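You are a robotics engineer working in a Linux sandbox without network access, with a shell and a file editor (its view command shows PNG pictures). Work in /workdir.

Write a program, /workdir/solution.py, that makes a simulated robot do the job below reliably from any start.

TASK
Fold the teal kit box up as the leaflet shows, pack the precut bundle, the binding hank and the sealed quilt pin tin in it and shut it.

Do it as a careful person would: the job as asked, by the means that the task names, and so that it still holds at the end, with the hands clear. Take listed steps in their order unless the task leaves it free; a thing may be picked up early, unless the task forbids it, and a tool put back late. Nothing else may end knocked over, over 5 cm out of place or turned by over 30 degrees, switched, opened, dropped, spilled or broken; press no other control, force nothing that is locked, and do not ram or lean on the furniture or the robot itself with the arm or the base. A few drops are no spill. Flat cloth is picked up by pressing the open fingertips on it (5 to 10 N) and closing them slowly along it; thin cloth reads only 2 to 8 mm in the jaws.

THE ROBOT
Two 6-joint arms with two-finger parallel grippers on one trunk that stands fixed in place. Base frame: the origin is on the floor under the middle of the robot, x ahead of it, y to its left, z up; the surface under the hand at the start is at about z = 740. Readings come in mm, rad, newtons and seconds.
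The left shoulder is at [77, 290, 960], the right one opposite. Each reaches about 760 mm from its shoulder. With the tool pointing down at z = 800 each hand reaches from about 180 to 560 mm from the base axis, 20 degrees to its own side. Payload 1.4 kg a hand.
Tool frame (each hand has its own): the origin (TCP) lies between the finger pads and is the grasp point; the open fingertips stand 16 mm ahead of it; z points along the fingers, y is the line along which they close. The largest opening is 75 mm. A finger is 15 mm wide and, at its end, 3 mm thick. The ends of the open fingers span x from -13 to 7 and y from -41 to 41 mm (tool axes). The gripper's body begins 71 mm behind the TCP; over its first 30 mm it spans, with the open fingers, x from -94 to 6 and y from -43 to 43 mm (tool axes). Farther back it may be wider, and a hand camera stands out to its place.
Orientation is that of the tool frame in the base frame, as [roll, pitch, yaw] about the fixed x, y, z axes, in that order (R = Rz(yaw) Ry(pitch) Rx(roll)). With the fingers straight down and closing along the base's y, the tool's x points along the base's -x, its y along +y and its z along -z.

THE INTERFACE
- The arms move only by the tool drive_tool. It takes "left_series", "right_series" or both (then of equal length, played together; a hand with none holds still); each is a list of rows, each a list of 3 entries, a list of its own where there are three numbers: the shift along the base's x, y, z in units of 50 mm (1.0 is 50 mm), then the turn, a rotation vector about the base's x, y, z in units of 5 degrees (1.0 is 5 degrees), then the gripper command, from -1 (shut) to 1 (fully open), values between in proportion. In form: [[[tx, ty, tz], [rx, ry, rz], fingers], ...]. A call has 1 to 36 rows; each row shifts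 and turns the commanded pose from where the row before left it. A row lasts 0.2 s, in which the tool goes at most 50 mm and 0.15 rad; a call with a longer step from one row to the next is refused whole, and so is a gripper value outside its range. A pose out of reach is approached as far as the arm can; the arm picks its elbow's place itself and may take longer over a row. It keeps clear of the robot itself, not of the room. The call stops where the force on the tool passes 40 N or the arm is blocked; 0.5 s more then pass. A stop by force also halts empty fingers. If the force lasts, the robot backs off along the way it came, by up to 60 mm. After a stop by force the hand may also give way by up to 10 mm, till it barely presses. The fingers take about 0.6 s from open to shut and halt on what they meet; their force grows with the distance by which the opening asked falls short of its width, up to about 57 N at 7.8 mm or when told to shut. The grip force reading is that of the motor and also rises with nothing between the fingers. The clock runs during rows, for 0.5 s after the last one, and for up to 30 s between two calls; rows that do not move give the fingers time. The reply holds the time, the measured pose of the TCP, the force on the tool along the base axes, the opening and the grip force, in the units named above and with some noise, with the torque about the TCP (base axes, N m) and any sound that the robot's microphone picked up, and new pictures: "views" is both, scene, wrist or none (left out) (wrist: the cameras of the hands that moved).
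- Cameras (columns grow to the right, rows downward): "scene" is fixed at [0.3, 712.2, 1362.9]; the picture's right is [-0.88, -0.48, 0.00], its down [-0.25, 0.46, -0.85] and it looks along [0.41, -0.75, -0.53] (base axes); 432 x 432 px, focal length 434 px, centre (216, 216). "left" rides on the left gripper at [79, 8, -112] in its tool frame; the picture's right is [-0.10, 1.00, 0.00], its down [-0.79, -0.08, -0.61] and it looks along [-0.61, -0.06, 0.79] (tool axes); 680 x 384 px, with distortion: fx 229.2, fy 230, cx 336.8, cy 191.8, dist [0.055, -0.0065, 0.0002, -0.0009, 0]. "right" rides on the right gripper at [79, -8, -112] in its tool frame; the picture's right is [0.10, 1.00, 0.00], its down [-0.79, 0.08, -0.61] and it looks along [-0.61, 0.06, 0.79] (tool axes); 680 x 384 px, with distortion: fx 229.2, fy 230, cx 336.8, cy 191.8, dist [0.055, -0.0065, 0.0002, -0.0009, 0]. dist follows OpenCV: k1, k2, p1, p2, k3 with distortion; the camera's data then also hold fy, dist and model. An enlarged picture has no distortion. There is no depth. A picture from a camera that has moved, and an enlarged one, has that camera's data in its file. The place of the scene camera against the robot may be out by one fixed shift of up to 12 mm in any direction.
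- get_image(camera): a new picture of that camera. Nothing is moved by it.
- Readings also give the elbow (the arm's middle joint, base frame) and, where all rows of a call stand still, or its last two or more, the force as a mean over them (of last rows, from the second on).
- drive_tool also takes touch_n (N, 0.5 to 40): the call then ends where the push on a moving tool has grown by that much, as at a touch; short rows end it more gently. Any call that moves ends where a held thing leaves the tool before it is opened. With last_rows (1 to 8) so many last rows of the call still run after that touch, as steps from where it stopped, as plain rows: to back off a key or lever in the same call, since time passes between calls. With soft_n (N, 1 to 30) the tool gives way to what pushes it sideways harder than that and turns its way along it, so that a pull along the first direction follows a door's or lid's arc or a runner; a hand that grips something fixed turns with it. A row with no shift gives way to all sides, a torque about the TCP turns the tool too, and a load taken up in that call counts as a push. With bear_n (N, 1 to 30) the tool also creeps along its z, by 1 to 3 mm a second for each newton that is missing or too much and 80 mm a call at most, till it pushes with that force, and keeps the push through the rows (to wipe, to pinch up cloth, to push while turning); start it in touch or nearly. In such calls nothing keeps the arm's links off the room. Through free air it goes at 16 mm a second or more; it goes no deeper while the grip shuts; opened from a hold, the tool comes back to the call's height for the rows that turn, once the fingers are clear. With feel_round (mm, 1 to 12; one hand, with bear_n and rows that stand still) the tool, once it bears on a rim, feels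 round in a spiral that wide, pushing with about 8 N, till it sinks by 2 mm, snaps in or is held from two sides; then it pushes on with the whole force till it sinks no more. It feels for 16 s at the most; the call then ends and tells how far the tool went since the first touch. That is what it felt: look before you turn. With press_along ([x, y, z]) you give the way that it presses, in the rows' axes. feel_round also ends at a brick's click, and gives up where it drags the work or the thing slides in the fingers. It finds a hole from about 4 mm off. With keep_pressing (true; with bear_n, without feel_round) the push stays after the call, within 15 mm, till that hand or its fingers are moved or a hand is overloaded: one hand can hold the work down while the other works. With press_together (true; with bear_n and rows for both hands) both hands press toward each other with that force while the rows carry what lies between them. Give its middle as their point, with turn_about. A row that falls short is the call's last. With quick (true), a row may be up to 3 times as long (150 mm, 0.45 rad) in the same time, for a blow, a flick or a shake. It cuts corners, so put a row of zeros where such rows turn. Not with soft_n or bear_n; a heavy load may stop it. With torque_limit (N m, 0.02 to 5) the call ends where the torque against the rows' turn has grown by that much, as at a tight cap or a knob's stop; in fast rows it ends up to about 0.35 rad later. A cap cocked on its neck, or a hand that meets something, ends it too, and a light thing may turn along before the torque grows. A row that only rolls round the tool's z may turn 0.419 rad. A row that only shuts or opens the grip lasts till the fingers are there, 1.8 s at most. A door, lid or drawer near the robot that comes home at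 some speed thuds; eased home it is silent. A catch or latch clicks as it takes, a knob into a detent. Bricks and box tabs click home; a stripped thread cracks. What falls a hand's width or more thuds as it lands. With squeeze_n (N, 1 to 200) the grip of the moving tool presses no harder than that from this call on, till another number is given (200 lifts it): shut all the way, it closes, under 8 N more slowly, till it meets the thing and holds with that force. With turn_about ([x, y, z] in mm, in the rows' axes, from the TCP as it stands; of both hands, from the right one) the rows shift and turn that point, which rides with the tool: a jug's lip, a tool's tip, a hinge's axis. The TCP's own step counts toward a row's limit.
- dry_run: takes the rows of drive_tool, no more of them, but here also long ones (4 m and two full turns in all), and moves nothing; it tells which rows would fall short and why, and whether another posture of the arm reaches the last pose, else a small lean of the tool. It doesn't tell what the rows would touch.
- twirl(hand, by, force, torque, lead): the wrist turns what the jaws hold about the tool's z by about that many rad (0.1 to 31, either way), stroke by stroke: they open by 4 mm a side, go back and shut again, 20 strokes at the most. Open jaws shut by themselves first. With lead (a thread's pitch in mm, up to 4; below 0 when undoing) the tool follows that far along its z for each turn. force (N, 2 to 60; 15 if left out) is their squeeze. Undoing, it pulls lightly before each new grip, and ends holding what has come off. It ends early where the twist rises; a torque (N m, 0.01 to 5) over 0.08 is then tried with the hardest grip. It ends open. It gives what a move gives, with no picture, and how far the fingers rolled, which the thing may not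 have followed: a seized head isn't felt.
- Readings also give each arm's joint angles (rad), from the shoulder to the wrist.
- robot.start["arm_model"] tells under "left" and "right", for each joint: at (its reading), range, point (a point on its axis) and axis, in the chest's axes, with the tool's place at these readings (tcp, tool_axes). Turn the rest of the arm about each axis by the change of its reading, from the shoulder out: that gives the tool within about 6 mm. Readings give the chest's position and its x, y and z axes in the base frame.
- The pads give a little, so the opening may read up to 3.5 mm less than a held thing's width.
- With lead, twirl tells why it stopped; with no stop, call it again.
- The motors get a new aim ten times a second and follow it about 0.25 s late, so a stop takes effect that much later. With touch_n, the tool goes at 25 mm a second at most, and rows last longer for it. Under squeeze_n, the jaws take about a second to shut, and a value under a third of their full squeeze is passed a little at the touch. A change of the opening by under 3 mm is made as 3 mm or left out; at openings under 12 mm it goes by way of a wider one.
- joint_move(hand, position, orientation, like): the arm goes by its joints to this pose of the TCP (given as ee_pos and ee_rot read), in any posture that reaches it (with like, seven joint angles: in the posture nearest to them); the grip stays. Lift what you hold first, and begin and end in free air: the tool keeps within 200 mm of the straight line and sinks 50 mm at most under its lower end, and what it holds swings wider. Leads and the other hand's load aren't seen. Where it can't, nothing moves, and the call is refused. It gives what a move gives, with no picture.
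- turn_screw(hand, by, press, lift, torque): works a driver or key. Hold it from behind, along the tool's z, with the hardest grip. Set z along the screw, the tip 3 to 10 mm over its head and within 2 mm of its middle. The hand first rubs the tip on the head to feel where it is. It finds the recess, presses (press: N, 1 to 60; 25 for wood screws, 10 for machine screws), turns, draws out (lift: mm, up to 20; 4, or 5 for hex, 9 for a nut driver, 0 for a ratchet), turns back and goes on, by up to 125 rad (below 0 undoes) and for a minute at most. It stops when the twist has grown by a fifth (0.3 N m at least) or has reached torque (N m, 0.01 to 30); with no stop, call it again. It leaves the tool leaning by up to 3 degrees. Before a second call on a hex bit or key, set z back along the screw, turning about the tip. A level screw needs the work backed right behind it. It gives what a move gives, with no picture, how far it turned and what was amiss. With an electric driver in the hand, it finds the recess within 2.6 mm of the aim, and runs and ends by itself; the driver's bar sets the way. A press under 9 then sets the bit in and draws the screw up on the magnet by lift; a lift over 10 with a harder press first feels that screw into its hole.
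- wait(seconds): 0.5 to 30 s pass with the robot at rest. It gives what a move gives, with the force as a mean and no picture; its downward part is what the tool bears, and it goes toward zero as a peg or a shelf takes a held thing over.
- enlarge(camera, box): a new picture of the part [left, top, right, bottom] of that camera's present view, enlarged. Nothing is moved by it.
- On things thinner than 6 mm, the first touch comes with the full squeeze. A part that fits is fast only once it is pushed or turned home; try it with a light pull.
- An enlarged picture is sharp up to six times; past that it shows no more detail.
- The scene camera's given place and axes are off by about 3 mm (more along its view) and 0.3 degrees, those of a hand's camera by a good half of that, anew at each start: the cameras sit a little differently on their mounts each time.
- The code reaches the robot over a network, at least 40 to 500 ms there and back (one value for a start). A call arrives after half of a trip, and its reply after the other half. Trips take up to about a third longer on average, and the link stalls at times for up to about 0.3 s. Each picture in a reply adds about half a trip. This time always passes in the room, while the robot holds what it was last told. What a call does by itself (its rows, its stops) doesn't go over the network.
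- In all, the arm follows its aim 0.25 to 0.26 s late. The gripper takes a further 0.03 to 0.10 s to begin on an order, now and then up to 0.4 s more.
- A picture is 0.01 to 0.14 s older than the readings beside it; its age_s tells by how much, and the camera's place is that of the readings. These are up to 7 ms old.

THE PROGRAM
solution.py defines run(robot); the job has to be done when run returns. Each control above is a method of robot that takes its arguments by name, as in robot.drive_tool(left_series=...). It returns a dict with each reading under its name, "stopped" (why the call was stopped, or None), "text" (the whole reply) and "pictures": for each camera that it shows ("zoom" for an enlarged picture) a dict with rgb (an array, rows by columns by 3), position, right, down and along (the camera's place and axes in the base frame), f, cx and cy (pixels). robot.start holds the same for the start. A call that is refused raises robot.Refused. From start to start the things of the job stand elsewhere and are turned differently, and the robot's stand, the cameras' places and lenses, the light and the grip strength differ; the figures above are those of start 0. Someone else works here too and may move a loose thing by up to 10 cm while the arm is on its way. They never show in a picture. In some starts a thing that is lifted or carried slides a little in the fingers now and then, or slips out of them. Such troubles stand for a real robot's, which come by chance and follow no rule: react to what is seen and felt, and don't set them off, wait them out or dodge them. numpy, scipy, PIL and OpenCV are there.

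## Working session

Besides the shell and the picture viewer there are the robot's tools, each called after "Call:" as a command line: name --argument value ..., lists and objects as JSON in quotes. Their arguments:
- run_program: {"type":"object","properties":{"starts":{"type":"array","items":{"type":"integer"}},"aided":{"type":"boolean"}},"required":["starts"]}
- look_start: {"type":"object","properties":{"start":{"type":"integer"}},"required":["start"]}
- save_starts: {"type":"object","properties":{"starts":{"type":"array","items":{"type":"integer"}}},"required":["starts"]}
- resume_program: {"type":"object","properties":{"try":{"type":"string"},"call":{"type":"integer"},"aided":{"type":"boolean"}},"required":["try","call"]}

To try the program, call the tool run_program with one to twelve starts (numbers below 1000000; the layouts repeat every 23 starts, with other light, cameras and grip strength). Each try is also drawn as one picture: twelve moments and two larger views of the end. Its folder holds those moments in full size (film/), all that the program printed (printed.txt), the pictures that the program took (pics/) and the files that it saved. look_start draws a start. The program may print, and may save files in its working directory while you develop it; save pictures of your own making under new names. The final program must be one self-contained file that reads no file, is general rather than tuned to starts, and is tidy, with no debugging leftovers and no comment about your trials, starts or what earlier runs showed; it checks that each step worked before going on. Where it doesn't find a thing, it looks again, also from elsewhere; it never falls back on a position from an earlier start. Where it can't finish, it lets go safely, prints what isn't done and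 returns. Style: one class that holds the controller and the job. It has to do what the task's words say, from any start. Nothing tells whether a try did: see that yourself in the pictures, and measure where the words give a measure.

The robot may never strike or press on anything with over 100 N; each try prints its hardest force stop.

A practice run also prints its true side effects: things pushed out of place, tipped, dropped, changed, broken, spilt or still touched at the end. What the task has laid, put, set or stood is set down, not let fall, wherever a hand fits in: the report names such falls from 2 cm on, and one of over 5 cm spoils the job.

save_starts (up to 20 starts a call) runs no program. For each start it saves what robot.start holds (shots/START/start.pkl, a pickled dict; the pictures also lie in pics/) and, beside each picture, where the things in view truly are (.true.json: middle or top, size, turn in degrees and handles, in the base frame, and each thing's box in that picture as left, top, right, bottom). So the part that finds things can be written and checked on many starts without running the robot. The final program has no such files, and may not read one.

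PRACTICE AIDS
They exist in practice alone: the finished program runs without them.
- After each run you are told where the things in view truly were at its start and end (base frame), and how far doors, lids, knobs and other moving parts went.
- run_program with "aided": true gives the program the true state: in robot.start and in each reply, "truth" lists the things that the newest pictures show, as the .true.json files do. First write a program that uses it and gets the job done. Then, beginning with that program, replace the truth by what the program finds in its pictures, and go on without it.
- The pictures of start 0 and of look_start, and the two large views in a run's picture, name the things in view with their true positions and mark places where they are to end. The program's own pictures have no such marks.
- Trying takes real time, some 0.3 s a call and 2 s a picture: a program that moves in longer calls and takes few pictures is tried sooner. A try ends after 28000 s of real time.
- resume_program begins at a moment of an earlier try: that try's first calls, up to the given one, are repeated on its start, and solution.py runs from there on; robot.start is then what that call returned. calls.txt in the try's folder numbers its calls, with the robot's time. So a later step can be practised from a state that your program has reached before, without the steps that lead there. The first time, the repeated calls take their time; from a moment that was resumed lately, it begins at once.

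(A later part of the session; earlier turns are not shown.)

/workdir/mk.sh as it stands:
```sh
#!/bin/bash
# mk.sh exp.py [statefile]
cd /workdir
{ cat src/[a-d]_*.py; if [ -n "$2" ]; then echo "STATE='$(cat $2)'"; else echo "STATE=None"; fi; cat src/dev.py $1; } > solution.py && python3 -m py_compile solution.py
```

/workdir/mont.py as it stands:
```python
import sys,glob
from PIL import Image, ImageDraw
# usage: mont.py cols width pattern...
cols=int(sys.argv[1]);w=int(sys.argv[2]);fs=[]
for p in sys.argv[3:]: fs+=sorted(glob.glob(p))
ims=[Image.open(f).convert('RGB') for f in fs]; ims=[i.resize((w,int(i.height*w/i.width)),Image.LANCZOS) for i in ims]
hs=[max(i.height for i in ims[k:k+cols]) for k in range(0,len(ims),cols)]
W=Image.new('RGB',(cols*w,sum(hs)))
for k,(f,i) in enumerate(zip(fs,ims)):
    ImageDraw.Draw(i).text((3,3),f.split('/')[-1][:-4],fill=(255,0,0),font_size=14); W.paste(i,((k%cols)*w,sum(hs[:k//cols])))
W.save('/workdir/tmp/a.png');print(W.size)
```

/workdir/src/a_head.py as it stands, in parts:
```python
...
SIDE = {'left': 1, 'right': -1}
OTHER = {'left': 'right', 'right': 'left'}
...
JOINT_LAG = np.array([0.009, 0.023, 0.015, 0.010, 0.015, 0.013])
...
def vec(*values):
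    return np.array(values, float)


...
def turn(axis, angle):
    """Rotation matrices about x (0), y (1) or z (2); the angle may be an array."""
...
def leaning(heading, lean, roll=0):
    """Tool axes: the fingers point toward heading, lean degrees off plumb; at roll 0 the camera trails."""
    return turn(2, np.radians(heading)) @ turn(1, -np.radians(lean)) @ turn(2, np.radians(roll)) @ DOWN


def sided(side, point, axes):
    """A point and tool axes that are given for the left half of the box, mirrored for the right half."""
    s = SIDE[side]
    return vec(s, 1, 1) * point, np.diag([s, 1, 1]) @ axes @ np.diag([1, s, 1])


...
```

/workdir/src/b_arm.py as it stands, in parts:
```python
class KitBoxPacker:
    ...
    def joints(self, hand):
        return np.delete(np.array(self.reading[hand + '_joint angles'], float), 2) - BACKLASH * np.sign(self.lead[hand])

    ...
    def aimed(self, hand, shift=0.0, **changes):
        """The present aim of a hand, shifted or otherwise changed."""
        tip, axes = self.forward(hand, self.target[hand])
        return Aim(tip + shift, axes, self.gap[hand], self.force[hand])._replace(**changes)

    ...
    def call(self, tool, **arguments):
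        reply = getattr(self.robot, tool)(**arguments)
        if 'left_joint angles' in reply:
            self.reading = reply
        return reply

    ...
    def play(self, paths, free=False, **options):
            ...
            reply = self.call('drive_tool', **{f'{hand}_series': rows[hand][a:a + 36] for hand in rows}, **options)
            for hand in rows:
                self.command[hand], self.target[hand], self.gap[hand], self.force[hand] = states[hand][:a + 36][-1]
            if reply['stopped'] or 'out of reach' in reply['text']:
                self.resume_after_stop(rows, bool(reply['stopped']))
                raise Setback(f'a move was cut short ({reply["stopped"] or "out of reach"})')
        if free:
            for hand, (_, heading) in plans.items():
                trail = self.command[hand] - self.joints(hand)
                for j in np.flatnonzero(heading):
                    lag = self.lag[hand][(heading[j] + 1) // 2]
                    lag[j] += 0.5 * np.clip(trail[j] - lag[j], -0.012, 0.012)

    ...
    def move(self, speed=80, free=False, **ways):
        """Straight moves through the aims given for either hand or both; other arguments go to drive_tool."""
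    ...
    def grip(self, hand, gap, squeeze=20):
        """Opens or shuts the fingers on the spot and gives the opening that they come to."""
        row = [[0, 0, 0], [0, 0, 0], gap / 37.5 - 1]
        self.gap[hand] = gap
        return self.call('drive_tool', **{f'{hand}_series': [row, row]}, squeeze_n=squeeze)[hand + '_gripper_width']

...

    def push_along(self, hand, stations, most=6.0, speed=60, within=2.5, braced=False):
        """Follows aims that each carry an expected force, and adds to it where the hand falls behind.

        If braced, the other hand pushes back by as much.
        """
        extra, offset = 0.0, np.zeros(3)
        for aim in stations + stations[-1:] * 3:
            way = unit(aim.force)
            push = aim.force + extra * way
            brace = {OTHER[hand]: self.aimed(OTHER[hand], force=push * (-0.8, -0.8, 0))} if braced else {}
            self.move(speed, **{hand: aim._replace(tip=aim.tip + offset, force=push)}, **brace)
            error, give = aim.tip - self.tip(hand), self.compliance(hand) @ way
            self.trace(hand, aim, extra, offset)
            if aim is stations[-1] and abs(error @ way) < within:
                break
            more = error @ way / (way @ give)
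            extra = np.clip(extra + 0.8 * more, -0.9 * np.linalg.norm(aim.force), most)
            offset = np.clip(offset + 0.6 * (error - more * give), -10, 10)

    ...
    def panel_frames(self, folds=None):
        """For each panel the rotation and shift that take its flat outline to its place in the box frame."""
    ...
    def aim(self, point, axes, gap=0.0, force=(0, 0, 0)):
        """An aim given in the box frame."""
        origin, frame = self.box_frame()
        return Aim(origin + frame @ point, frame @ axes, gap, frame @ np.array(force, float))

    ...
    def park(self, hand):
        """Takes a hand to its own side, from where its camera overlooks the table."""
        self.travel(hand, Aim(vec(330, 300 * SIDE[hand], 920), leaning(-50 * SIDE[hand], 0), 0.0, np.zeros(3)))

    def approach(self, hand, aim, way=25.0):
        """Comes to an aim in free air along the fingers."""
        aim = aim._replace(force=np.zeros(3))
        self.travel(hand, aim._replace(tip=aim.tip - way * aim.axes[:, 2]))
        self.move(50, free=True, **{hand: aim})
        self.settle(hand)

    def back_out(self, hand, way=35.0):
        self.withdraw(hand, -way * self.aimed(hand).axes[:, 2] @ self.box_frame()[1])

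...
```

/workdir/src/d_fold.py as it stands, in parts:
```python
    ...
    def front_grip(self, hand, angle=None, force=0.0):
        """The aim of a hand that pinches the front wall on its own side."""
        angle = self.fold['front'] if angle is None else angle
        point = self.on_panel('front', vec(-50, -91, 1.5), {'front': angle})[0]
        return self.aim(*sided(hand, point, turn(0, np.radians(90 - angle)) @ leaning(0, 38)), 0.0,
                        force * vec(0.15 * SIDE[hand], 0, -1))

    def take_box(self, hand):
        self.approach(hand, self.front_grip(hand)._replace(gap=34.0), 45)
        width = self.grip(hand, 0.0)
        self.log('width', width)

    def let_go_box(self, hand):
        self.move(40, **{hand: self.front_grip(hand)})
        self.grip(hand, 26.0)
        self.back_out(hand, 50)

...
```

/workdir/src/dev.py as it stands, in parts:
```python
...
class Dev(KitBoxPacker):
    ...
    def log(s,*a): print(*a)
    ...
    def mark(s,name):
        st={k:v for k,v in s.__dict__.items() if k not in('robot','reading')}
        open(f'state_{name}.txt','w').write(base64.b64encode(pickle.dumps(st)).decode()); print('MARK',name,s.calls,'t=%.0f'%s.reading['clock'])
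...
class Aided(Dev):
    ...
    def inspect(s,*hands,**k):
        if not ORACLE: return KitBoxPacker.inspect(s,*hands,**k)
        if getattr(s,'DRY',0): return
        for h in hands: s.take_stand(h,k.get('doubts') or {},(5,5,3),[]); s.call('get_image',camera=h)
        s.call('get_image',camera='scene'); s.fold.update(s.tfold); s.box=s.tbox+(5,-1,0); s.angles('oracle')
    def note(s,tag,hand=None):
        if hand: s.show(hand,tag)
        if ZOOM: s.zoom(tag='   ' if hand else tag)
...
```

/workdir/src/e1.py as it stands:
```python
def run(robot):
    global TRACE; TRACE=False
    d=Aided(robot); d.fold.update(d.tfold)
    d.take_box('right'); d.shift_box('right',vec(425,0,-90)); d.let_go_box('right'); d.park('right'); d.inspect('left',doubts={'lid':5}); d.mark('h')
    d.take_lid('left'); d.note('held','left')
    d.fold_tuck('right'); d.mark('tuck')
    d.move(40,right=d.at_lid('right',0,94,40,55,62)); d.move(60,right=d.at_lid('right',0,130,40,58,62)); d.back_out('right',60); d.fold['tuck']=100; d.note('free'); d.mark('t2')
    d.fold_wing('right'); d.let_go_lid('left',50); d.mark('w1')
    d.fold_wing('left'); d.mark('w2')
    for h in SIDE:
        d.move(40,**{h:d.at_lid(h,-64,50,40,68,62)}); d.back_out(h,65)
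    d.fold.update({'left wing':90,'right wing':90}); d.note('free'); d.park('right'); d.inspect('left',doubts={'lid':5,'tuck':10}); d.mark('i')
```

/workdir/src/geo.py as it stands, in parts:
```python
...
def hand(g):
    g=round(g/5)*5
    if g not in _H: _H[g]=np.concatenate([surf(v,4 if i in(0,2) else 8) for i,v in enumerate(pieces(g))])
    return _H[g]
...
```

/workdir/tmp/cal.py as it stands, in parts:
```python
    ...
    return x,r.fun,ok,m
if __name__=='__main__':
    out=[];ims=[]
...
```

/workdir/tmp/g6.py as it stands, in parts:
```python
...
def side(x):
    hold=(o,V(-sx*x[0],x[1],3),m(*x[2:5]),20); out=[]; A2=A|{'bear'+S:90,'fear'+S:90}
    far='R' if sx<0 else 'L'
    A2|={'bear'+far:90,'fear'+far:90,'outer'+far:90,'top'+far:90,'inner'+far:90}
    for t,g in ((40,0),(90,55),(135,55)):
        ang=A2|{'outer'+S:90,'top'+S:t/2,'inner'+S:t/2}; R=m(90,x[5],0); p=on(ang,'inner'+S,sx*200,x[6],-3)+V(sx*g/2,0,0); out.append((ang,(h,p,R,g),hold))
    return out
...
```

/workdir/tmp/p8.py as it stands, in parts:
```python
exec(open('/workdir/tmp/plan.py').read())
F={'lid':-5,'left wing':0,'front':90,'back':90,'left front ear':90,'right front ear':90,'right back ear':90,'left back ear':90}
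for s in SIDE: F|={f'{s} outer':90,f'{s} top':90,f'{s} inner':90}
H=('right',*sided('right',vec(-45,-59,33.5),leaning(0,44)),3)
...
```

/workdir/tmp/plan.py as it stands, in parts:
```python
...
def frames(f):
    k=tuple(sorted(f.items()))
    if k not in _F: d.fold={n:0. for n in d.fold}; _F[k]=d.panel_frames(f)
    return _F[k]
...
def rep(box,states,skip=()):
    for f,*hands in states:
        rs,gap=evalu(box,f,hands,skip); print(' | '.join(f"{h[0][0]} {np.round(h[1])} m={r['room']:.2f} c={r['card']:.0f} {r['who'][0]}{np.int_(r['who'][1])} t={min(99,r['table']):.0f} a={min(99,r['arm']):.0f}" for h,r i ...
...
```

View /workdir/start0/pics/000_scene.png

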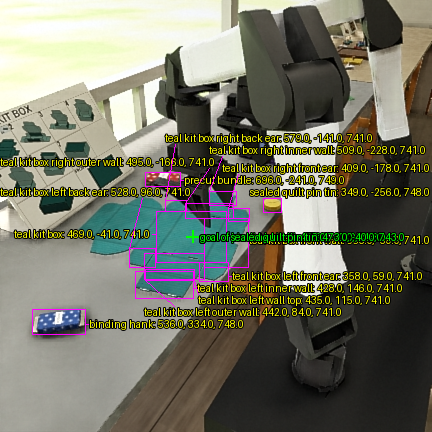

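```bash
cd /workdir && python3 mont.py 2 600 runs/058_start19/p101_left.png runs/058_start19/p112_left.png runs/058_start19/p103_zoom.png runs/058_start19/p111_zoom.png; ls runs/001*/ runs/002*/ runs/001*/pics runs/002*/pics | head -60; ls tmp/*.png | head -30
```

```text
(1200, 938)
tmp/a.png
tmp/scenes0.png
tmp/scenes1.pngls: cannot access 'runs/001*/': No such file or directory
ls: cannot access 'runs/002*/': No such file or directory
ls: cannot access 'runs/001*/pics': No such file or directory
ls: cannot access 'runs/002*/pics': No such file or directory
```

View /workdir/tmp/a.png

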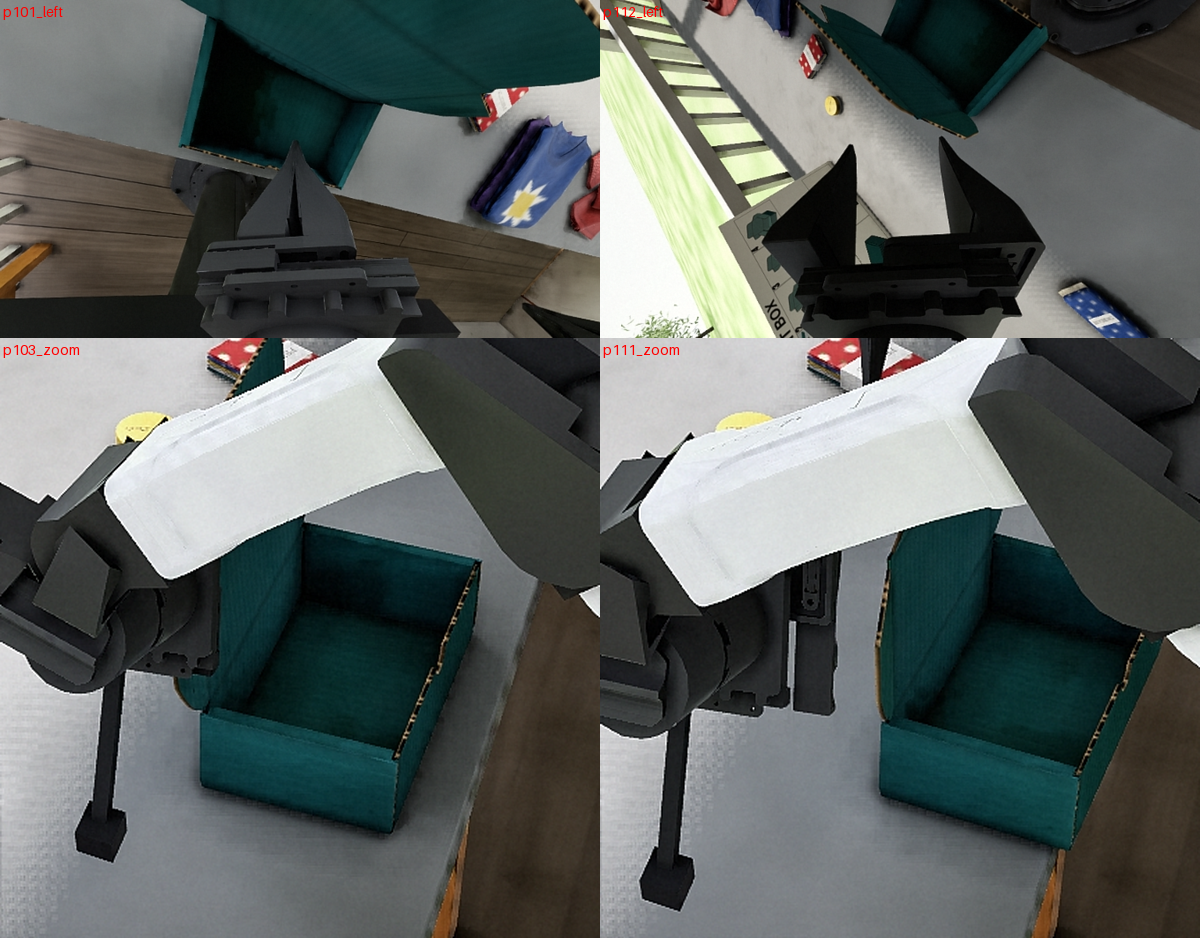

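```bash
cd /workdir
cat > tmp/p9.py <<'E'
exec(open('/workdir/tmp/plan.py').read())
E0={'front':90,'back':90}
for s in SIDE: E0.update({f'{s} front ear':90,f'{s} back ear':90,f'{s} outer':90,f'{s} top':90,f'{s} inner':90})
def holder(h,x=-50,lean=38): return (h,*sided(h,vec(x,-59,33.5),leaning(0,lean)),0)
def pinch(f,x,r,gam,flip):
    R,t=frames(f)['tuck']
    T=R@turn(0,-np.pi/2)@leaning(180,gam,180*flip)
    return ('right',R@vec(x,231.7+r,1.5)+t,T,0)
for bx in (450,):
  for x,gam,flip in ((30,25,0),(40,10,0),(20,40,0),(30,25,1),(0,25,1)):
    print('box',bx,'x',x,'gam',gam,'flip',flip)
    st=[]
    for lam,phi in ((5,-5),(15,25),(35,50),(55,65),(70,70),(40,80),(0,75)):
        f=dict(E0,lid=-lam,tuck=lam+phi,**{'left wing':92,'right wing':92}); st.append((f,pinch(f,x,12,gam,flip),holder('left')))
    rep((bx,0,-90),st,('tuck','front'))
E
python3 tmp/p9.py
```

```text
box 450 x 30 gam 25 flip 0
r [ 30.  70. 186.] m=-1.00 c=65 lid[  6   0 -53] t=99 a=99 | l [-50. -59.  34.] m=0.96 c=12 left top[  6   6 -48] t=64 a=37 
r [ 30.  84. 181.] m=0.68 c=64 lid[  6   1 -53] t=99 a=63 | l [-50. -59.  34.] m=0.96 c=12 left top[  6   6 -48] t=64 a=32 gap=43
r [ 30. 115. 161.] m=0.84 c=30 right wing[  6  17 -58] t=99 a=63 | l [-50. -59.  34.] m=0.96 c=12 left top[  6   6 -48] t=64 a=58 gap=31
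r [ 30. 142. 130.] m=0.72 c=18 right wing[  6  23 -74] t=99 a=63 | l [-50. -59.  34.] m=0.96 c=12 left top[  6   6 -48] t=64 a=63 gap=25
r [ 30. 155. 103.] m=0.67 c=14 right wing[  3  43 -98] t=84 a=63 | l [-50. -59.  34.] m=0.96 c=12 left top[  6   6 -48] t=64 a=63 gap=43
r [ 30. 121. 149.] m=0.42 c=18 right wing[  6  23 -74] t=99 a=63 | l [-50. -59.  34.] m=0.96 c=12 left top[  6   6 -48] t=64 a=63 gap=7
r [ 30.  47. 177.] m=0.54 c=36 right wing[  6  23 -74] t=99 a=63 | l [-50. -59.  34.] m=0.96 c=12 left top[  6   6 -48] t=64 a=9 gap=3
box 450 x 40 gam 10 flip 0
r [ 40.  70. 186.] m=-1.00 c=71 lid[  6   0 -61] t=99 a=99 | l [-50. -59.  34.] m=0.96 c=12 left top[  6   6 -48] t=64 a=37 
r [ 40.  84. 181.] m=0.45 c=70 lid[  6   1 -53] t=99 a=63 | l [-50. -59.  34.] m=0.96 c=12 left top[  6   6 -48] t=64 a=32 gap=22
r [ 40. 115. 161.] m=0.91 c=36 right wing[  6  17 -58] t=99 a=63 | l [-50. -59.  34.] m=0.96 c=12 left top[  6   6 -48] t=64 a=58 gap=16
r [ 40. 142. 130.] m=0.77 c=27 right wing[  6  21 -69] t=99 a=63 | l [-50. -59.  34.] m=0.96 c=12 left top[  6   6 -48] t=64 a=63 gap=29
r [ 40. 155. 103.] m=0.71 c=20 lid[  3  43 -74] t=86 a=63 | l [-50. -59.  34.] m=0.96 c=12 left top[  6   6 -48] t=64 a=63 gap=15
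r [ 40. 121. 149.] m=0.52 c=27 right wing[  6  21 -69] t=99 a=63 | l [-50. -59.  34.] m=0.96 c=12 left top[  6   6 -48] t=64 a=63 gap=8
r [ 40.  47. 177.] m=0.69 c=42 right wing[  6  21 -69] t=99 a=63 | l [-50. -59.  34.] m=0.96 c=12 left top[  6   6 -48] t=64 a=9 gap=-15
box 450 x 20 gam 40 flip 0
r [ 20.  70. 186.] m=-1.00 c=55 lid[  6   0 -61] t=99 a=99 | l [-50. -59.  34.] m=0.96 c=12 left top[  6   6 -48] t=64 a=37 
r [ 20.  84. 181.] m=0.85 c=54 lid[  6   1 -53] t=99 a=63 | l [-50. -59.  34.] m=0.96 c=12 left top[  6   6 -48] t=64 a=32 gap=63
r [ 20. 115. 161.] m=0.81 c=20 right wing[  6  21 -69] t=99 a=63 | l [-50. -59.  34.] m=0.96 c=12 left top[  6   6 -48] t=64 a=58 gap=45
r [ 20. 142. 130.] m=0.69 c=6 right wing[  3  31 -89] t=99 a=63 | l [-50. -59.  34.] m=0.96 c=12 left top[  6   6 -48] t=64 a=63 gap=35
r [ 20. 155. 103.] m=0.59 c=-3 right wing[  3  31 -98] t=80 a=63 | l [-50. -59.  34.] m=0.96 c=12 left top[  6   6 -48] t=64 a=63 gap=50
r [ 20. 121. 149.] m=0.36 c=6 right wing[  3  31 -89] t=99 a=63 | l [-50. -59.  34.] m=0.96 c=12 left top[  6   6 -48] t=64 a=63 gap=21
r [ 20.  47. 177.] m=0.44 c=27 right wing[  3  26 -74] t=99 a=63 | l [-50. -59.  34.] m=0.96 c=12 left top[  6   6 -48] t=64 a=9 gap=20
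box 450 x 30 gam 25 flip 1
r [ 30.  70. 186.] m=-1.00 c=36 lid[-69   0 -56] t=99 a=99 | l [-50. -59.  34.] m=0.96 c=12 left top[  6   6 -48] t=64 a=37 
r [ 30.  84. 181.] m=0.15 c=36 lid[-69   8 -56] t=99 a=63 | l [-50. -59.  34.] m=0.96 c=12 left top[  6   6 -48] t=64 a=32 gap=81
r [ 30. 115. 161.] m=0.25 c=16 right wing[-35 -16 -66] t=99 a=63 | l [-50. -59.  34.] m=0.96 c=12 left top[  6   6 -48] t=64 a=58 gap=51
r [ 30. 142. 130.] m=0.34 c=-16 right wing[-32   0 -61] t=99 a=63 | l [-50. -59.  34.] m=0.96 c=12 left top[  6   6 -48] t=64 a=63 gap=32
r [ 30. 155. 103.] m=0.37 c=-35 right wing[-44   6 -39] t=70 a=62 | l [-50. -59.  34.] m=0.96 c=12 left top[  6   6 -48] t=64 a=63 gap=28
r [ 30. 121. 149.] m=0.38 c=-16 right wing[-32   0 -61] t=99 a=63 | l [-50. -59.  34.] m=0.96 c=12 left top[  6   6 -48] t=64 a=63 gap=13
r [ 30.  47. 177.] m=0.37 c=23 right wing[-38 -34 -74] t=99 a=63 | l [-50. -59.  34.] m=0.96 c=12 left top[  6   6 -48] t=64 a=9 gap=37
box 450 x 0 gam 25 flip 1
r [  0.  70. 186.] m=-1.00 c=30 lid[-92   0 -63] t=99 a=99 | l [-50. -59.  34.] m=0.96 c=12 left top[  6   6 -48] t=64 a=37 
r [  0.  84. 181.] m=0.10 c=29 lid[-92   0 -63] t=99 a=63 | l [-50. -59.  34.] m=0.96 c=12 left top[  6   6 -48] t=64 a=32 gap=59
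r [  0. 115. 161.] m=0.21 c=8 right wing[-69 -34 -74] t=99 a=63 | l [-50. -59.  34.] m=0.96 c=12 left top[  6   6 -48] t=64 a=58 gap=23
r [  0. 142. 130.] m=0.31 c=-11 right wing[-62 -15 -71] t=99 a=59 | l [-50. -59.  34.] m=0.96 c=12 left top[  6   6 -48] t=64 a=63 gap=15
r [  0. 155. 103.] m=0.35 c=-16 right wing[-69   0 -56] t=70 a=47 | l [-50. -59.  34.] m=0.96 c=12 left top[  6   6 -48] t=64 a=63 gap=9
r [  0. 121. 149.] m=0.41 c=-11 right wing[-62 -15 -71] t=99 a=59 | l [-50. -59.  34.] m=0.96 c=12 left top[  6   6 -48] t=64 a=63 gap=-13
r [  0.  47. 177.] m=0.35 c=11 right wing[-69 -34 -74] t=99 a=63 | l [-50. -59.  34.] m=0.96 c=12 left top[  6   6 -48] t=64 a=9 gap=21
```

```bash
cd /workdir && cat > tmp/p9.py <<'E'
exec(open('/workdir/tmp/plan.py').read())
E0={'front':90,'back':90}
for s in SIDE: E0.update({f'{s} front ear':90,f'{s} back ear':90,f'{s} outer':90,f'{s} top':90,f'{s} inner':90})
def holder(h,x=-50,lean=38): return (h,*sided(h,vec(x,-59,33.5),leaning(0,lean)),0)
def pinch(f,x,r,gam,flip):
    R,t=frames(f)['tuck']
    T=R@turn(0,-np.pi/2)@leaning(180,gam,180*flip)
    return ('right',R@vec(x,231.7+r,1.5)+t,T,0)
if __name__=='__main__':
 for bx in (430,455):
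  for x,gam,hx,hl in ((20,30,-45,46),(10,35,-42,50)):
    print('box',bx,'x',x,'gam',gam,hx,hl)
    st=[]
    for lam,phi in ((0,22),(35,50),(55,65),(70,72),(35,70),(0,70)):
        f=dict(E0,lid=-lam,tuck=lam+phi,**{'left wing':92,'right wing':92}); st.append((f,pinch(f,x,12,gam,0),holder('left',hx,hl)))
    rep((bx,0,-90),st,('tuck','front'))
E
python3 tmp/p9.py | cut -c1-175
```

```text
box 430 x 20 gam 30 -45 46
r [ 20.  55. 185.] m=0.90 c=62 lid[  6   1 -53] t=99 a=63 | l [-45. -59.  34.] m=0.84 c=7 left top[  6   1 -53] t=43 a=21 gap=63
r [ 20. 115. 161.] m=0.85 c=32 right wing[  6  21 -69] t=99 a=63 | l [-45. -59.  34.] m=0.84 c=7 left top[  6   1 -53] t=43 a=60 gap=46
r [ 20. 142. 130.] m=0.72 c=21 right wing[  3  31 -89] t=99 a=63 | l [-45. -59.  34.] m=0.84 c=7 left top[  6   1 -53] t=43 a=63 gap=30
r [ 20. 155. 103.] m=0.54 c=11 lid[  3  43 -74] t=80 a=63 | l [-45. -59.  34.] m=0.84 c=7 left top[  6   1 -53] t=43 a=63 gap=47
r [ 20. 113. 158.] m=0.68 c=27 right wing[  6  23 -74] t=99 a=63 | l [-45. -59.  34.] m=0.84 c=7 left top[  6   1 -53] t=43 a=60 gap=14
r [ 20.  48. 178.] m=0.66 c=41 right wing[  3  34 -74] t=99 a=63 | l [-45. -59.  34.] m=0.84 c=7 left top[  6   1 -53] t=43 a=15 gap=19
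box 430 x 10 gam 35 -42 50
r [ 10.  55. 185.] m=0.94 c=58 lid[  6   1 -53] t=99 a=63 | l [-42. -59.  34.] m=0.77 c=5 left top[  6  16 -56] t=33 a=27 gap=76
r [ 10. 115. 161.] m=0.84 c=34 right wing[  6  14 -74] t=99 a=63 | l [-42. -59.  34.] m=0.77 c=5 left top[  6  16 -56] t=33 a=61 gap=50
r [ 10. 142. 130.] m=0.72 c=22 right wing[  3  31 -89] t=99 a=63 | l [-42. -59.  34.] m=0.77 c=5 left top[  6  16 -56] t=33 a=63 gap=33
r [ 10. 155. 103.] m=0.52 c=8 lid[  3  43 -74] t=79 a=61 | l [-42. -59.  34.] m=0.77 c=5 left top[  6  16 -56] t=33 a=63 gap=48
r [ 10. 113. 158.] m=0.65 c=29 right wing[  3  43 -89] t=99 a=63 | l [-42. -59.  34.] m=0.77 c=5 left top[  6  16 -56] t=33 a=61 gap=19
r [ 10.  48. 178.] m=0.63 c=41 right wing[  3  34 -74] t=99 a=63 | l [-42. -59.  34.] m=0.77 c=5 left top[  6  16 -56] t=33 a=21 gap=24
box 455 x 20 gam 30 -45 46
r [ 20.  55. 185.] m=0.77 c=62 lid[  6   1 -53] t=99 a=63 | l [-45. -59.  34.] m=0.82 c=7 left top[  6   1 -53] t=43 a=21 gap=65
r [ 20. 115. 161.] m=0.83 c=32 right wing[  6  21 -69] t=99 a=63 | l [-45. -59.  34.] m=0.82 c=7 left top[  6   1 -53] t=43 a=58 gap=46
r [ 20. 142. 130.] m=0.71 c=21 right wing[  3  31 -89] t=99 a=63 | l [-45. -59.  34.] m=0.82 c=7 left top[  6   1 -53] t=43 a=63 gap=30
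r [ 20. 155. 103.] m=0.60 c=11 lid[  3  43 -74] t=80 a=63 | l [-45. -59.  34.] m=0.82 c=7 left top[  6   1 -53] t=43 a=63 gap=47
r [ 20. 113. 158.] m=0.68 c=27 right wing[  6  23 -74] t=99 a=63 | l [-45. -59.  34.] m=0.82 c=7 left top[  6   1 -53] t=43 a=58 gap=14
r [ 20.  48. 178.] m=0.69 c=41 right wing[  3  34 -74] t=99 a=63 | l [-45. -59.  34.] m=0.82 c=7 left top[  6   1 -53] t=43 a=15 gap=19
box 455 x 10 gam 35 -42 50
r [ 10.  55. 185.] m=0.81 c=58 lid[  6   1 -53] t=99 a=63 | l [-42. -59.  34.] m=0.76 c=5 left top[  6  16 -56] t=33 a=26 gap=77
r [ 10. 115. 161.] m=0.83 c=34 right wing[  6  14 -74] t=99 a=63 | l [-42. -59.  34.] m=0.76 c=5 left top[  6  16 -56] t=33 a=59 gap=50
r [ 10. 142. 130.] m=0.70 c=22 right wing[  3  31 -89] t=99 a=63 | l [-42. -59.  34.] m=0.76 c=5 left top[  6  16 -56] t=33 a=63 gap=33
r [ 10. 155. 103.] m=0.59 c=8 lid[  3  43 -74] t=79 a=61 | l [-42. -59.  34.] m=0.76 c=5 left top[  6  16 -56] t=33 a=63 gap=48
r [ 10. 113. 158.] m=0.67 c=29 right wing[  3  43 -89] t=99 a=63 | l [-42. -59.  34.] m=0.76 c=5 left top[  6  16 -56] t=33 a=59 gap=19
r [ 10.  48. 178.] m=0.66 c=41 right wing[  3  34 -74] t=99 a=63 | l [-42. -59.  34.] m=0.76 c=5 left top[  6  16 -56] t=33 a=20 gap=24
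```

```bash
cd /workdir && cat > src/d_shut.py <<'E'

    # ---------------------------------------------------------------- shutting the box

    def at_lid(self, side, x, up, ahead, lean, gap, force=(0, 0, 0), flex=0.0):
        """An aim that straddles the lid from one side, given by the front finger's place as for the left side."""
        axes, shift = self.panel_frames({'lid': self.fold['lid'] + flex})['lid']
        point, tool = sided(side, vec(x, 117.2 + up, 1.5 + ahead - gap / 2), leaning(0, lean))
        return self.aim(axes @ point + shift, axes @ turn(0, -np.pi / 2) @ tool, gap, axes @ (vec(SIDE[side], 1, 1) * force))

    def fold_wing(self, side):
        """Sweeps a wing over with the front finger and then pinches it flat against the lid."""
        rows = ((-120, -18, 14, 0, 0.1, 0), (-120, 2, 26, 0, 1.6, 8), (-117, 14, 38, 0.7, 1.5, 16), (-107, 27, 52, 1.8, 1.2, 16),
                (-90, 35, 62, 3, 0, 10), (-75, 36, 62, 3.2, -1.5, 4), (-64, 31, 54, 3, -2.3, 0))
        way = [self.at_lid(side, x, 55, ahead, 68, gap, (fx, 0, fz), flex) for x, ahead, gap, fx, fz, flex in rows]
        self.approach(side, way[0], 30)
        self.push_along(side, way[1:3], most=2, within=8)
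        self.note('part', side)
        self.push_along(side, way[3:], most=3, within=4)
        self.note('swept', side)
        self.move(30, squeeze_n=25, **{side: self.at_lid(side, -62, 55, 1.5, 68, 0, (0.8, 0, 0))})
        self.log('width', self.grip(side, 0.0, 25))
        self.note('flat', side)
        self.move(40, **{side: self.at_lid(side, -72, 55, 36, 68, 56)})
        self.back_out(side, 60)
        self.fold[f'{side} wing'] = 92
        self.note('free')

    def at_tuck(self, back, ahead, gap=0.0, force=0.0):
        """The right hand's aim on the tuck, with the lid laid back and the tuck tilted ahead by so many degrees."""
        frames = self.panel_frames({'lid': 90 - self.fold['back'] - back, 'tuck': back + ahead})
        axes, shift = frames['tuck']
        return self.aim(axes @ (15, 254, 1.5) + shift, axes @ turn(0, -np.pi / 2) @ leaning(180, 30), gap, -force * frames['lid'][0][:, 2])

    def fold_tuck(self):
        """Pinches the tuck and bends it with the wrist while the lid is laid back under the hand."""
        back = 97 - self.fold['back'] - self.fold['lid']
        self.approach('right', self.at_tuck(back, 22, 50), 40)
        self.move(30, squeeze_n=55, right=self.at_tuck(back, 22, 0, 0.7))
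        self.log('width', self.grip('right', 0.0, 55))
        self.note('held', 'right')
        rows = (25, 32, 1.5), (37, 42, 2), (48, 52, 2.5), (58, 62, 3), (68, 70, 3.4), (76, 74, 3.8)
        self.push_along('right', [self.at_tuck(back, ahead, 0, force) for back, ahead, force in rows[:3]], most=3, within=6)
        self.note('part', 'right')
        self.push_along('right', [self.at_tuck(back, ahead, 0, force) for back, ahead, force in rows[3:]], most=3, within=4)
        self.note('over', 'right')
        self.log('width', self.reading['right_gripper_width'])
        self.move(60, right=[self.at_tuck(back, ahead, 0, force) for back, ahead, force in ((60, 50, 1.5), (42, 42, 0), (20, 55, -1), (8, 60, -1.5))])
        self.note('back', 'right')
        self.move(right=self.at_tuck(15, 62, 44))
        self.back_out('right', 50)
        self.fold.update(lid=-20, tuck=80)
        self.note('free')
E
python3 - <<'E'
import re
p='/workdir/src/d_fold.py'; s=open(p).read()
s=s.replace("vec(-50, -91, 1.5), {'front': angle})","vec(-45, -91, 1.5), {'front': angle})").replace("@ leaning(0, 38)), 0.0,","@ leaning(0, 44)), 0.0,")
open(p,'w').write(s)
p='/workdir/src/b_arm.py'; s=open(p).read()
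s=s.replace("""        trail = self.command[hand] - self.joints(hand)
        if (np.abs(trail) > JOINT_LAG + 0.018).any():
            self.log('resync', hand, trail * 1000)
""","""        def astray():
            return (np.abs(self.command[hand] - self.joints(hand)) > JOINT_LAG + 0.018).any()

        if astray() and self.call('wait', seconds=0.7) and astray():
            self.log('resync', hand, (self.command[hand] - self.joints(hand)) * 1000)
""")
s=s.replace("""speed=60, within=2.5, braced=False):
        \"\"\"Follows aims that each carry an expected force, and adds to it where the hand falls behind.

        If braced, the other hand pushes back by as much.
        \"\"\"
""","""speed=60, within=2.5):
        \"\"\"Follows aims that each carry an expected force, and adds to it where the hand falls behind.\"\"\"
""").replace("""            push = aim.force + extra * way
            brace = {OTHER[hand]: self.aimed(OTHER[hand], force=push * (-0.8, -0.8, 0))} if braced else {}
            self.move(speed, **{hand: aim._replace(tip=aim.tip + offset, force=push)}, **brace)
""","""            self.move(speed, **{hand: aim._replace(tip=aim.tip + offset, force=aim.force + extra * way)})
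""")
open(p,'w').write(s)
E
cat > src/e1.py <<'E'
def run(robot):
    global TRACE; TRACE=False
    d=Aided(robot); d.fold.update(d.tfold); d.inspect('left',doubts={'lid':5})
    d.take_box('right'); d.move(40,right=d.front_grip('right',88,15))
    d.fold_wing('left'); d.mark('w1')
    d.let_go_box('right'); d.park('right'); d.inspect('right',doubts={'lid':5})
    d.take_box('left'); d.move(40,left=d.front_grip('left',88,15))
    d.fold_wing('right'); d.fold.update(d.tfold); d.mark('w2')
    d.fold_tuck(); d.mark('tuck')
E
./mk.sh src/e1.py runs/057_start19/state_g.txt && python3 dry.py
```

```text
width 74.9Traceback (most recent call last):
  File "/workdir/dry.py", line 14, in <module>
    G['run'](R()); print('dry ok')
    ~~~~~~~~^^^^^
  File "solution.py", line 1173, in run
    d.fold_wing('left'); d.mark('w1')
    ~~~~~~~~~~~^^^^^^^^
  File "solution.py", line 1065, in fold_wing
    self.approach(side, way[0], 30)
    ~~~~~~~~~~~~~^^^^^^^^^^^^^^^^^^
  File "solution.py", line 483, in approach
    self.travel(hand, aim._replace(tip=aim.tip - way * aim.axes[:, 2]))
    ~~~~~~~~~~~^^^^^^^^^^^^^^^^^^^^^^^^^^^^^^^^^^^^^^^^^^^^^^^^^^^^^^^^
  File "solution.py", line 460, in travel
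    path = self.route(hand, self.reach(hand, aim), max(aim.gap, self.gap[hand]))
                            ~~~~~~~~~~^^^^^^^^^^^
  File "solution.py", line 209, in reach
    raise Setback(f'the {hand} hand does not reach {aim.tip.round()}')
x.Setback: the left hand does not reach [555. 139. 863.]
```

```bash
cd /workdir && sed -i "s/d.take_box('right'); d.move(40,right/d.take_box('right'); d.shift_box('right',vec(428,0,-90)); d.move(40,right/" src/e1.py && ./mk.sh src/e1.py runs/057_start19/state_g.txt && python3 dry.py -v | cut -c1-120 | awk 'NR<200' | grep -v "^    *travel" | awk '{print}' | tail -50
```

```text
    run 1172 right 4 [ 45. -60.  33.] room 0.85 [ -8.  55. 222.]
    approach 483 left 16 [-148.   92.  123.] room 0.23 [ 21.  39. 187.]
    approach 484 left 3 [-120.   90.  112.] room 0.31 [ 13.  39. 166.]
    push_along 336 left 2 [-120.   69.  115.] room 0.34 [ -6.  55. 151.]
    push_along 336 left 2 [-117.   55.  115.] room 0.35 [  5.  55. 141.]
    push_along 336 left 2 [-107.   49.  114.] room 0.36 [  2.  55. 128.]
    push_along 336 left 2 [-90.  52. 114.] room 0.37 [  8.  55. 111.]
    push_along 336 left 2 [-75.  57. 115.] room 0.36 [-3. 55. 99.]
    push_along 336 left 2 [-64.  62. 115.] room 0.36 [-12.  55.  92.]
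    fold_wing 1070 left 7 [-62.  64. 115.] room 0.36 [-12.  55.  95.]
width 74.9
    fold_wing 1073 left 8 [-72.  58. 115.] room 0.35 [-12.  55.  93.]
    withdraw 494 left 5 [-128.   60.  138.] room 0.34 [-6. 55. 97.]
mark w1
    let_go_box 955 right 4 [ 45. -59.  34.] room 0.84 [ -8.  55. 142.]
    withdraw 494 right 5 [ 80. -58.  69.] room 0.81 [  7.  55. 136.]
    park 478 right 11 [300. -98. 180.] room 0.29 [ 33.  55. 175.]
    approach 483 left 21 [-76. -58.  66.] room 0.47 [  9.  55. 225.]
    approach 484 left 5 [-45. -59.  34.] room 0.83 [  6.  55. 222.]
width 74.9
    run 1175 left 4 [-45. -60.  33.] room 0.85 [ -8.  55. 222.]
    approach 483 right 16 [148.  92. 123.] room 0.18 [ 16.  34. 187.]
    approach 484 right 3 [120.  90. 112.] room 0.26 [  3.  34. 166.]
    push_along 336 right 2 [120.  69. 115.] room 0.34 [ -6.  54. 151.]
    push_along 336 right 2 [117.  55. 115.] room 0.35 [ -6.  55. 141.]
    push_along 336 right 2 [107.  49. 114.] room 0.36 [ -6.  55. 128.]
    push_along 336 right 2 [ 90.  52. 114.] room 0.36 [ -1.  55. 111.]
    push_along 336 right 2 [ 75.  57. 115.] room 0.36 [-1. 55. 99.]
    push_along 336 right 2 [ 64.  62. 115.] room 0.36 [-15.  55.  92.]
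    fold_wing 1070 right 7 [ 62.  64. 115.] room 0.36 [-17.  55.  95.]
width 74.9
    fold_wing 1073 right 8 [ 72.  58. 115.] room 0.35 [-16.  55.  93.]
    withdraw 494 right 5 [128.  60. 138.] room 0.33 [-6. 55. 97.]
mark w2
    approach 483 right 19 [ 35.  64. 224.] room 0.21 [12. 55. 70.]
    approach 484 right 4 [ 15.  77. 192.] room 0.67 [ 7. 55. 34.]
    fold_tuck 1088 right 7 [ 15.  77. 192.] room 0.67 [ 5. 55. 35.]
width 74.9
    push_along 336 right 2 [ 15.  96. 182.] room 0.77 [-9. 55. 33.]
    push_along 336 right 2 [ 15. 114. 168.] room 0.95 [-12.  55.  24.]
    push_along 336 right 2 [ 15. 127. 150.] room 0.88 [-22.  55.  18.]
    push_along 336 right 2 [ 15. 137. 131.] room 0.80 [-22.  55.   5.]
    push_along 336 right 2 [ 15. 145. 110.] room 0.72 [-22.  55.   7.]
    push_along 336 right 2 [ 15. 149.  94.] room 0.58 [-22.  55.  18.]
width 74.9
    fold_tuck 1097 right 16 [ 15.  56. 184.] room 0.73 [-22.  55.  11.]
    fold_tuck 1099 right 6 [ 15.  70. 181.] room 0.84 [-5. 55.  3.]
    withdraw 494 right 5 [ 40.  32. 201.] room 0.72 [-4. 55.  3.]
mark tuck
dry ok
```

```bash
cd /workdir && sed -i 's/axes @ (15, 254, 1.5)/axes @ (20, 254, 1.5)/' src/d_shut.py && ./mk.sh src/e1.py runs/057_start19/state_g.txt && python3 dry.py | tail
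```

```text
width 74.9
width 74.9
mark w1
width 74.9
width 74.9
mark w2
width 74.9
width 74.9
mark tuck
dry ok
```

Call:
resume_program --try "057_start19" --call 454 --aided true

```text
start 19: the program crashed; ended at 851 s after 80 calls; force stops 0; side effects: kit box front is still touched; kit box flap is still touched; picture: runs/059_start19/film.png
truly, at the start (base frame, mm): teal kit box middle [463.0, -45.0, 741.0], turned -81.0 degrees; precut bundle middle [567.0, -341.0, 749.0], turned 65.0 degrees; teal kit box inside top [466.0, -44.0, 743.0], turned -81.0 degrees; binding hank middle [555.0, 411.0, 748.0], turned -178.0 degrees; sealed quilt pin tin middle [630.0, -224.0, 748.0], turned -167.0 degrees; teal kit box left front ear middle [357.0, 61.0, 741.0], turned to -0.0 degrees (shut 90.0, open 0.0); teal kit box left wall top middle [437.0, 113.0, 741.0], turned to 0.0 degrees (shut 90.0, open 0.0); teal kit box left inner wall middle [432.0, 144.0, 741.0], turned to 0.0 degrees (shut 90.0, open 0.0); teal kit box left outer wall middle [442.0, 81.0, 741.0], turned to -0.0 degrees (shut 90.0, open 0.0); teal kit box right front ear middle [396.0, -178.0, 741.0], turned to -0.0 degrees (shut 90.0, open 0.0); teal kit box front wall middle [376.0, -59.0, 741.0], turned to 0.0 degrees (shut 90.0, open 0.0); teal kit box left back ear middle [529.0, 88.0, 741.0], turned to 0.0 degrees (shut 90.0, open 0.0); teal kit box right outer wall middle [483.0, -171.0, 741.0], turned to -0.0 degrees (shut 90.0, open 0.0); teal kit box right wall top middle [488.0, -203.0, 741.0], turned to 0.0 degrees (shut 90.0, open 0.0); teal kit box right inner wall middle [493.0, -234.0, 741.0], turned to 0.0 degrees (shut 90.0, open 0.0); teal kit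 box back wall middle [550.0, -31.0, 741.0], turned to -0.0 degrees (shut 90.0, open 0.0)
truly, at the end (base frame, mm): teal kit box middle [433.0, 2.0, 741.0], turned -90.0 degrees; precut bundle middle [567.0, -341.0, 749.0], turned 65.0 degrees; teal kit box inside top [437.0, 2.0, 743.0], turned -90.0 degrees; binding hank middle [555.0, 411.0, 748.0], turned -178.0 degrees; sealed quilt pin tin middle [630.0, -224.0, 748.0], turned -167.0 degrees; teal kit box tuck flap middle [569.0, 2.0, 864.0], turned to 132.9 degrees (shut 90.0, open 0.0); teal kit box lid middle [544.0, 2.0, 828.0], turned to -57.6 degrees (shut 90.0, open 0.0); teal kit box front wall middle [373.0, 1.0, 770.0], turned to 87.9 degrees (shut 90.0, open 0.0); teal kit box left inner wall middle [433.0, 93.0, 772.0], turned to 99.2 degrees (shut 90.0, open 0.0); teal kit box left wall top middle [433.0, 97.0, 800.0], turned to 80.0 degrees (shut 90.0, open 0.0); teal kit box left outer wall middle [433.0, 100.0, 771.0], turned to 89.6 degrees (shut 90.0, open 0.0); teal kit box right lid wing middle [542.0, -104.0, 836.0], turned to 24.4 degrees (shut 90.0, open 0.0); teal kit box back wall middle [493.0, 2.0, 771.0], turned to 87.6 degrees (shut 90.0, open 0.0); teal kit box left lid wing middle [540.0, 108.0, 837.0], turned to 27.1 degrees (shut 90.0, open 0.0); teal kit box right back ear middle [468.0, -93.0, 770.0], turned to 89.5 degrees (shut 90.0, open 0.0); teal kit box right inner wall middle [434.0, -90.0, 771.0], turned to 91.2 degrees (shut 90.0, open 0.0)
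truly, parts that move: teal kit box left front ear turns from 90 (shut) to 0 (open) degrees: -0 at the start, -0 to -0 on the way, -0 at the end; teal kit box left wall top turns from 90 (shut) to 0 (open) degrees: 0 at the start, 0 to 80 on the way, 80 at the end; teal kit box left inner wall turns from 90 (shut) to 0 (open) degrees: 0 at the start, 0 to 99.2 on the way, 99.2 at the end; teal kit box left outer wall turns from 90 (shut) to 0 (open) degrees: -0 at the start, -0 to 89.6 on the way, 89.6 at the end; teal kit box right front ear turns from 90 (shut) to 0 (open) degrees: -0 at the start, -0 to 89.5 on the way, 89.5 at the end; teal kit box front wall turns from 90 (shut) to 0 (open) degrees: 0 at the start, 0 to 91.3 on the way, 87.9 at the end; teal kit box left back ear turns from 90 (shut) to 0 (open) degrees: 0 at the start, 0 to 0 on the way, 0 at the end; teal kit box right outer wall turns from 90 (shut) to 0 (open) degrees: -0 at the start, -0 to 89.5 on the way, 89.5 at the end
   [424.   2. -91.] 3 back=91 lid=4 lw=23
swept l p=[-65.7  71.5 116.2] err=[-11.7  19.9   5.9] F=[ 0.3  0.2 -0. ] w=54.9
    [425.   1. -92.] 4 front=91 lid=16 lw=27
width 0.0
flat l p=[-62.4  66.9 117.1] err=[-0.5  2.9  2.6] F=[0.8 0.  0. ] w=0.0
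    [425.   1. -92.] 3 front=90 lid=2
free [423.   4. -90.] 3 
MARK w1 485 t=774
resync right [  8.   32.9 -33.2  -6.9  -4.4  10.9]
oracle [429.   2. -91.]  lid=1
width 2.8
resync right [ 11.4  37.3 -18.3  46.  -26.6 -32.8]
part r p=[120.4  52.2 117.1] err=[4.1 6.3 3.6] F=[-0.7 -1.3 -0.4] w=37.8
    [431.   1. -91.] 4 front=91 lid=15 rw=16
swept r p=[ 63.1  55.5 116. ] err=[-1.2  4.8  2.3] F=[-0.6  0.4  0. ] w=53.5
    [431.   1. -91.] 1 front=89 back=90 lid=-1 rw=44
width 2.4
flat r p=[ 61.7  60.2 118.1] err=[-0.3  5.6  3.5] F=[-0.8  0.   0. ] w=2.4
    [433.   3. -90.] 2 lid=1 rw=6
free [433.   2. -90.] 2 lid=-0 rw=24
MARK w2 520 t=829
width 2.1
held r p=[ 19.7  61.5 192.8] err=[-0.3 -1.6 -1.3] F=[-0.   0.7 -0.1] w=2.1
    [433.   2. -90.] 1 back=89 tuck=20
part r p=[ 19.7 132.7 154.5] err=[2.4 9.  7.7] F=[-0.   3.1 -3.4] w=2.1
    [433.   2. -90.]  front=88 back=85 lid=-37 tuck=96
  >> ['stopped in row 2 (right hand): the arm was blocked; the commanded pose is now the measured one']
Traceback (most recent call last):
  File "solution.py", line 1177, in run
    d.fold_tuck(); d.mark('tuck')
    ~~~~~~~~~~~^^
  File "solution.py", line 1094, in fold_tuck
    self.push_along('right', [self.at_tuck(back, ahead, 0, force) for back, ahead, force in rows[3:]], most=3, within=4)
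    ~~~~~~~~~~~~~~~^^^^^^^^^^^^^^^^^^^^^^^^^^^^^^^^^^^^^^^^^^^^^^^^^^^^^^^^^^^^^^^^^^^^^^^^^^^^^^^^^^^^^^^^^^^^^^^^^^^^^
  File "solution.py", line 336, in push_along
    self.move(speed, **{hand: aim._replace(tip=aim.tip + offset, force=aim.force + extra * way)})
    ~~~~~~~~~^^^^^^^^^^^^^^^^^^^^^^^^^^^^^^^^^^^^^^^^^^^^^^^^^^^^^^^^^^^^^^^^^^^^^^^^^^^^^^^^^^^^
  File "solution.py", line 317, in move
    self.play(paths, free, **options)
    ~~~~~~~~~^^^^^^^^^^^^^^^^^^^^^^^^
  File "solution.py", line 287, in play
    raise Setback(f'a move was cut short ({reply["stopped"] or "out of reach"})')
<run_path>.Setback: a move was cut short (stopped in row 2 (right hand): the arm was blocked; the commanded pose is now the measured one)
```

```bash
cd /workdir && head -12 runs/059_start19/printed.txt; ls runs/059_start19/*.png | tr '\n' ' '; python3 mont.py 4 400 runs/059_start19/p*_zoom.png
```

```text
oracle [457.  -6. -91.]  front=91 back=89? lid=-5 lfe=90? lbe=90? lw=13 lo=90? lt=80 li=99? rfe=90 rbe=90 ro=90 rt=88 ri=91
width 2.8
part l p=[-119.2   59.5  117.1] err=[-3.7  4.3  4.1] F=[ 0.2 -0.4 -0.1] w=37.8
    [424.   2. -91.] 3 back=91 lid=4 lw=23
swept l p=[-65.7  71.5 116.2] err=[-11.7  19.9   5.9] F=[ 0.3  0.2 -0. ] w=54.9
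    [425.   1. -92.] 4 front=91 lid=16 lw=27
width 0.0
flat l p=[-62.4  66.9 117.1] err=[-0.5  2.9  2.6] F=[0.8 0.  0. ] w=0.0
    [425.   1. -92.] 3 front=90 lid=2
free [423.   4. -90.] 3 
MARK w1 485 t=774
resync right [  8.   32.9 -33.2  -6.9  -4.4  10.9]
runs/059_start19/film.png runs/059_start19/p101_left.png runs/059_start19/p102_scene.png runs/059_start19/p103_zoom.png runs/059_start19/p104_zoom.png runs/059_start19/p105_zoom.png runs/059_start19/p106_zoom.png runs/059_start19/p107_right.png runs/059_start19/p108_scene.png runs/059_start19/p109_zoom.png runs/059_start19/p110_zoom.png runs/059_start19/p111_zoom.png runs/059_start19/p112_zoom.png runs/059_start19/p113_zoom.png runs/059_start19/p114_zoom.png (1600, 1200)
```

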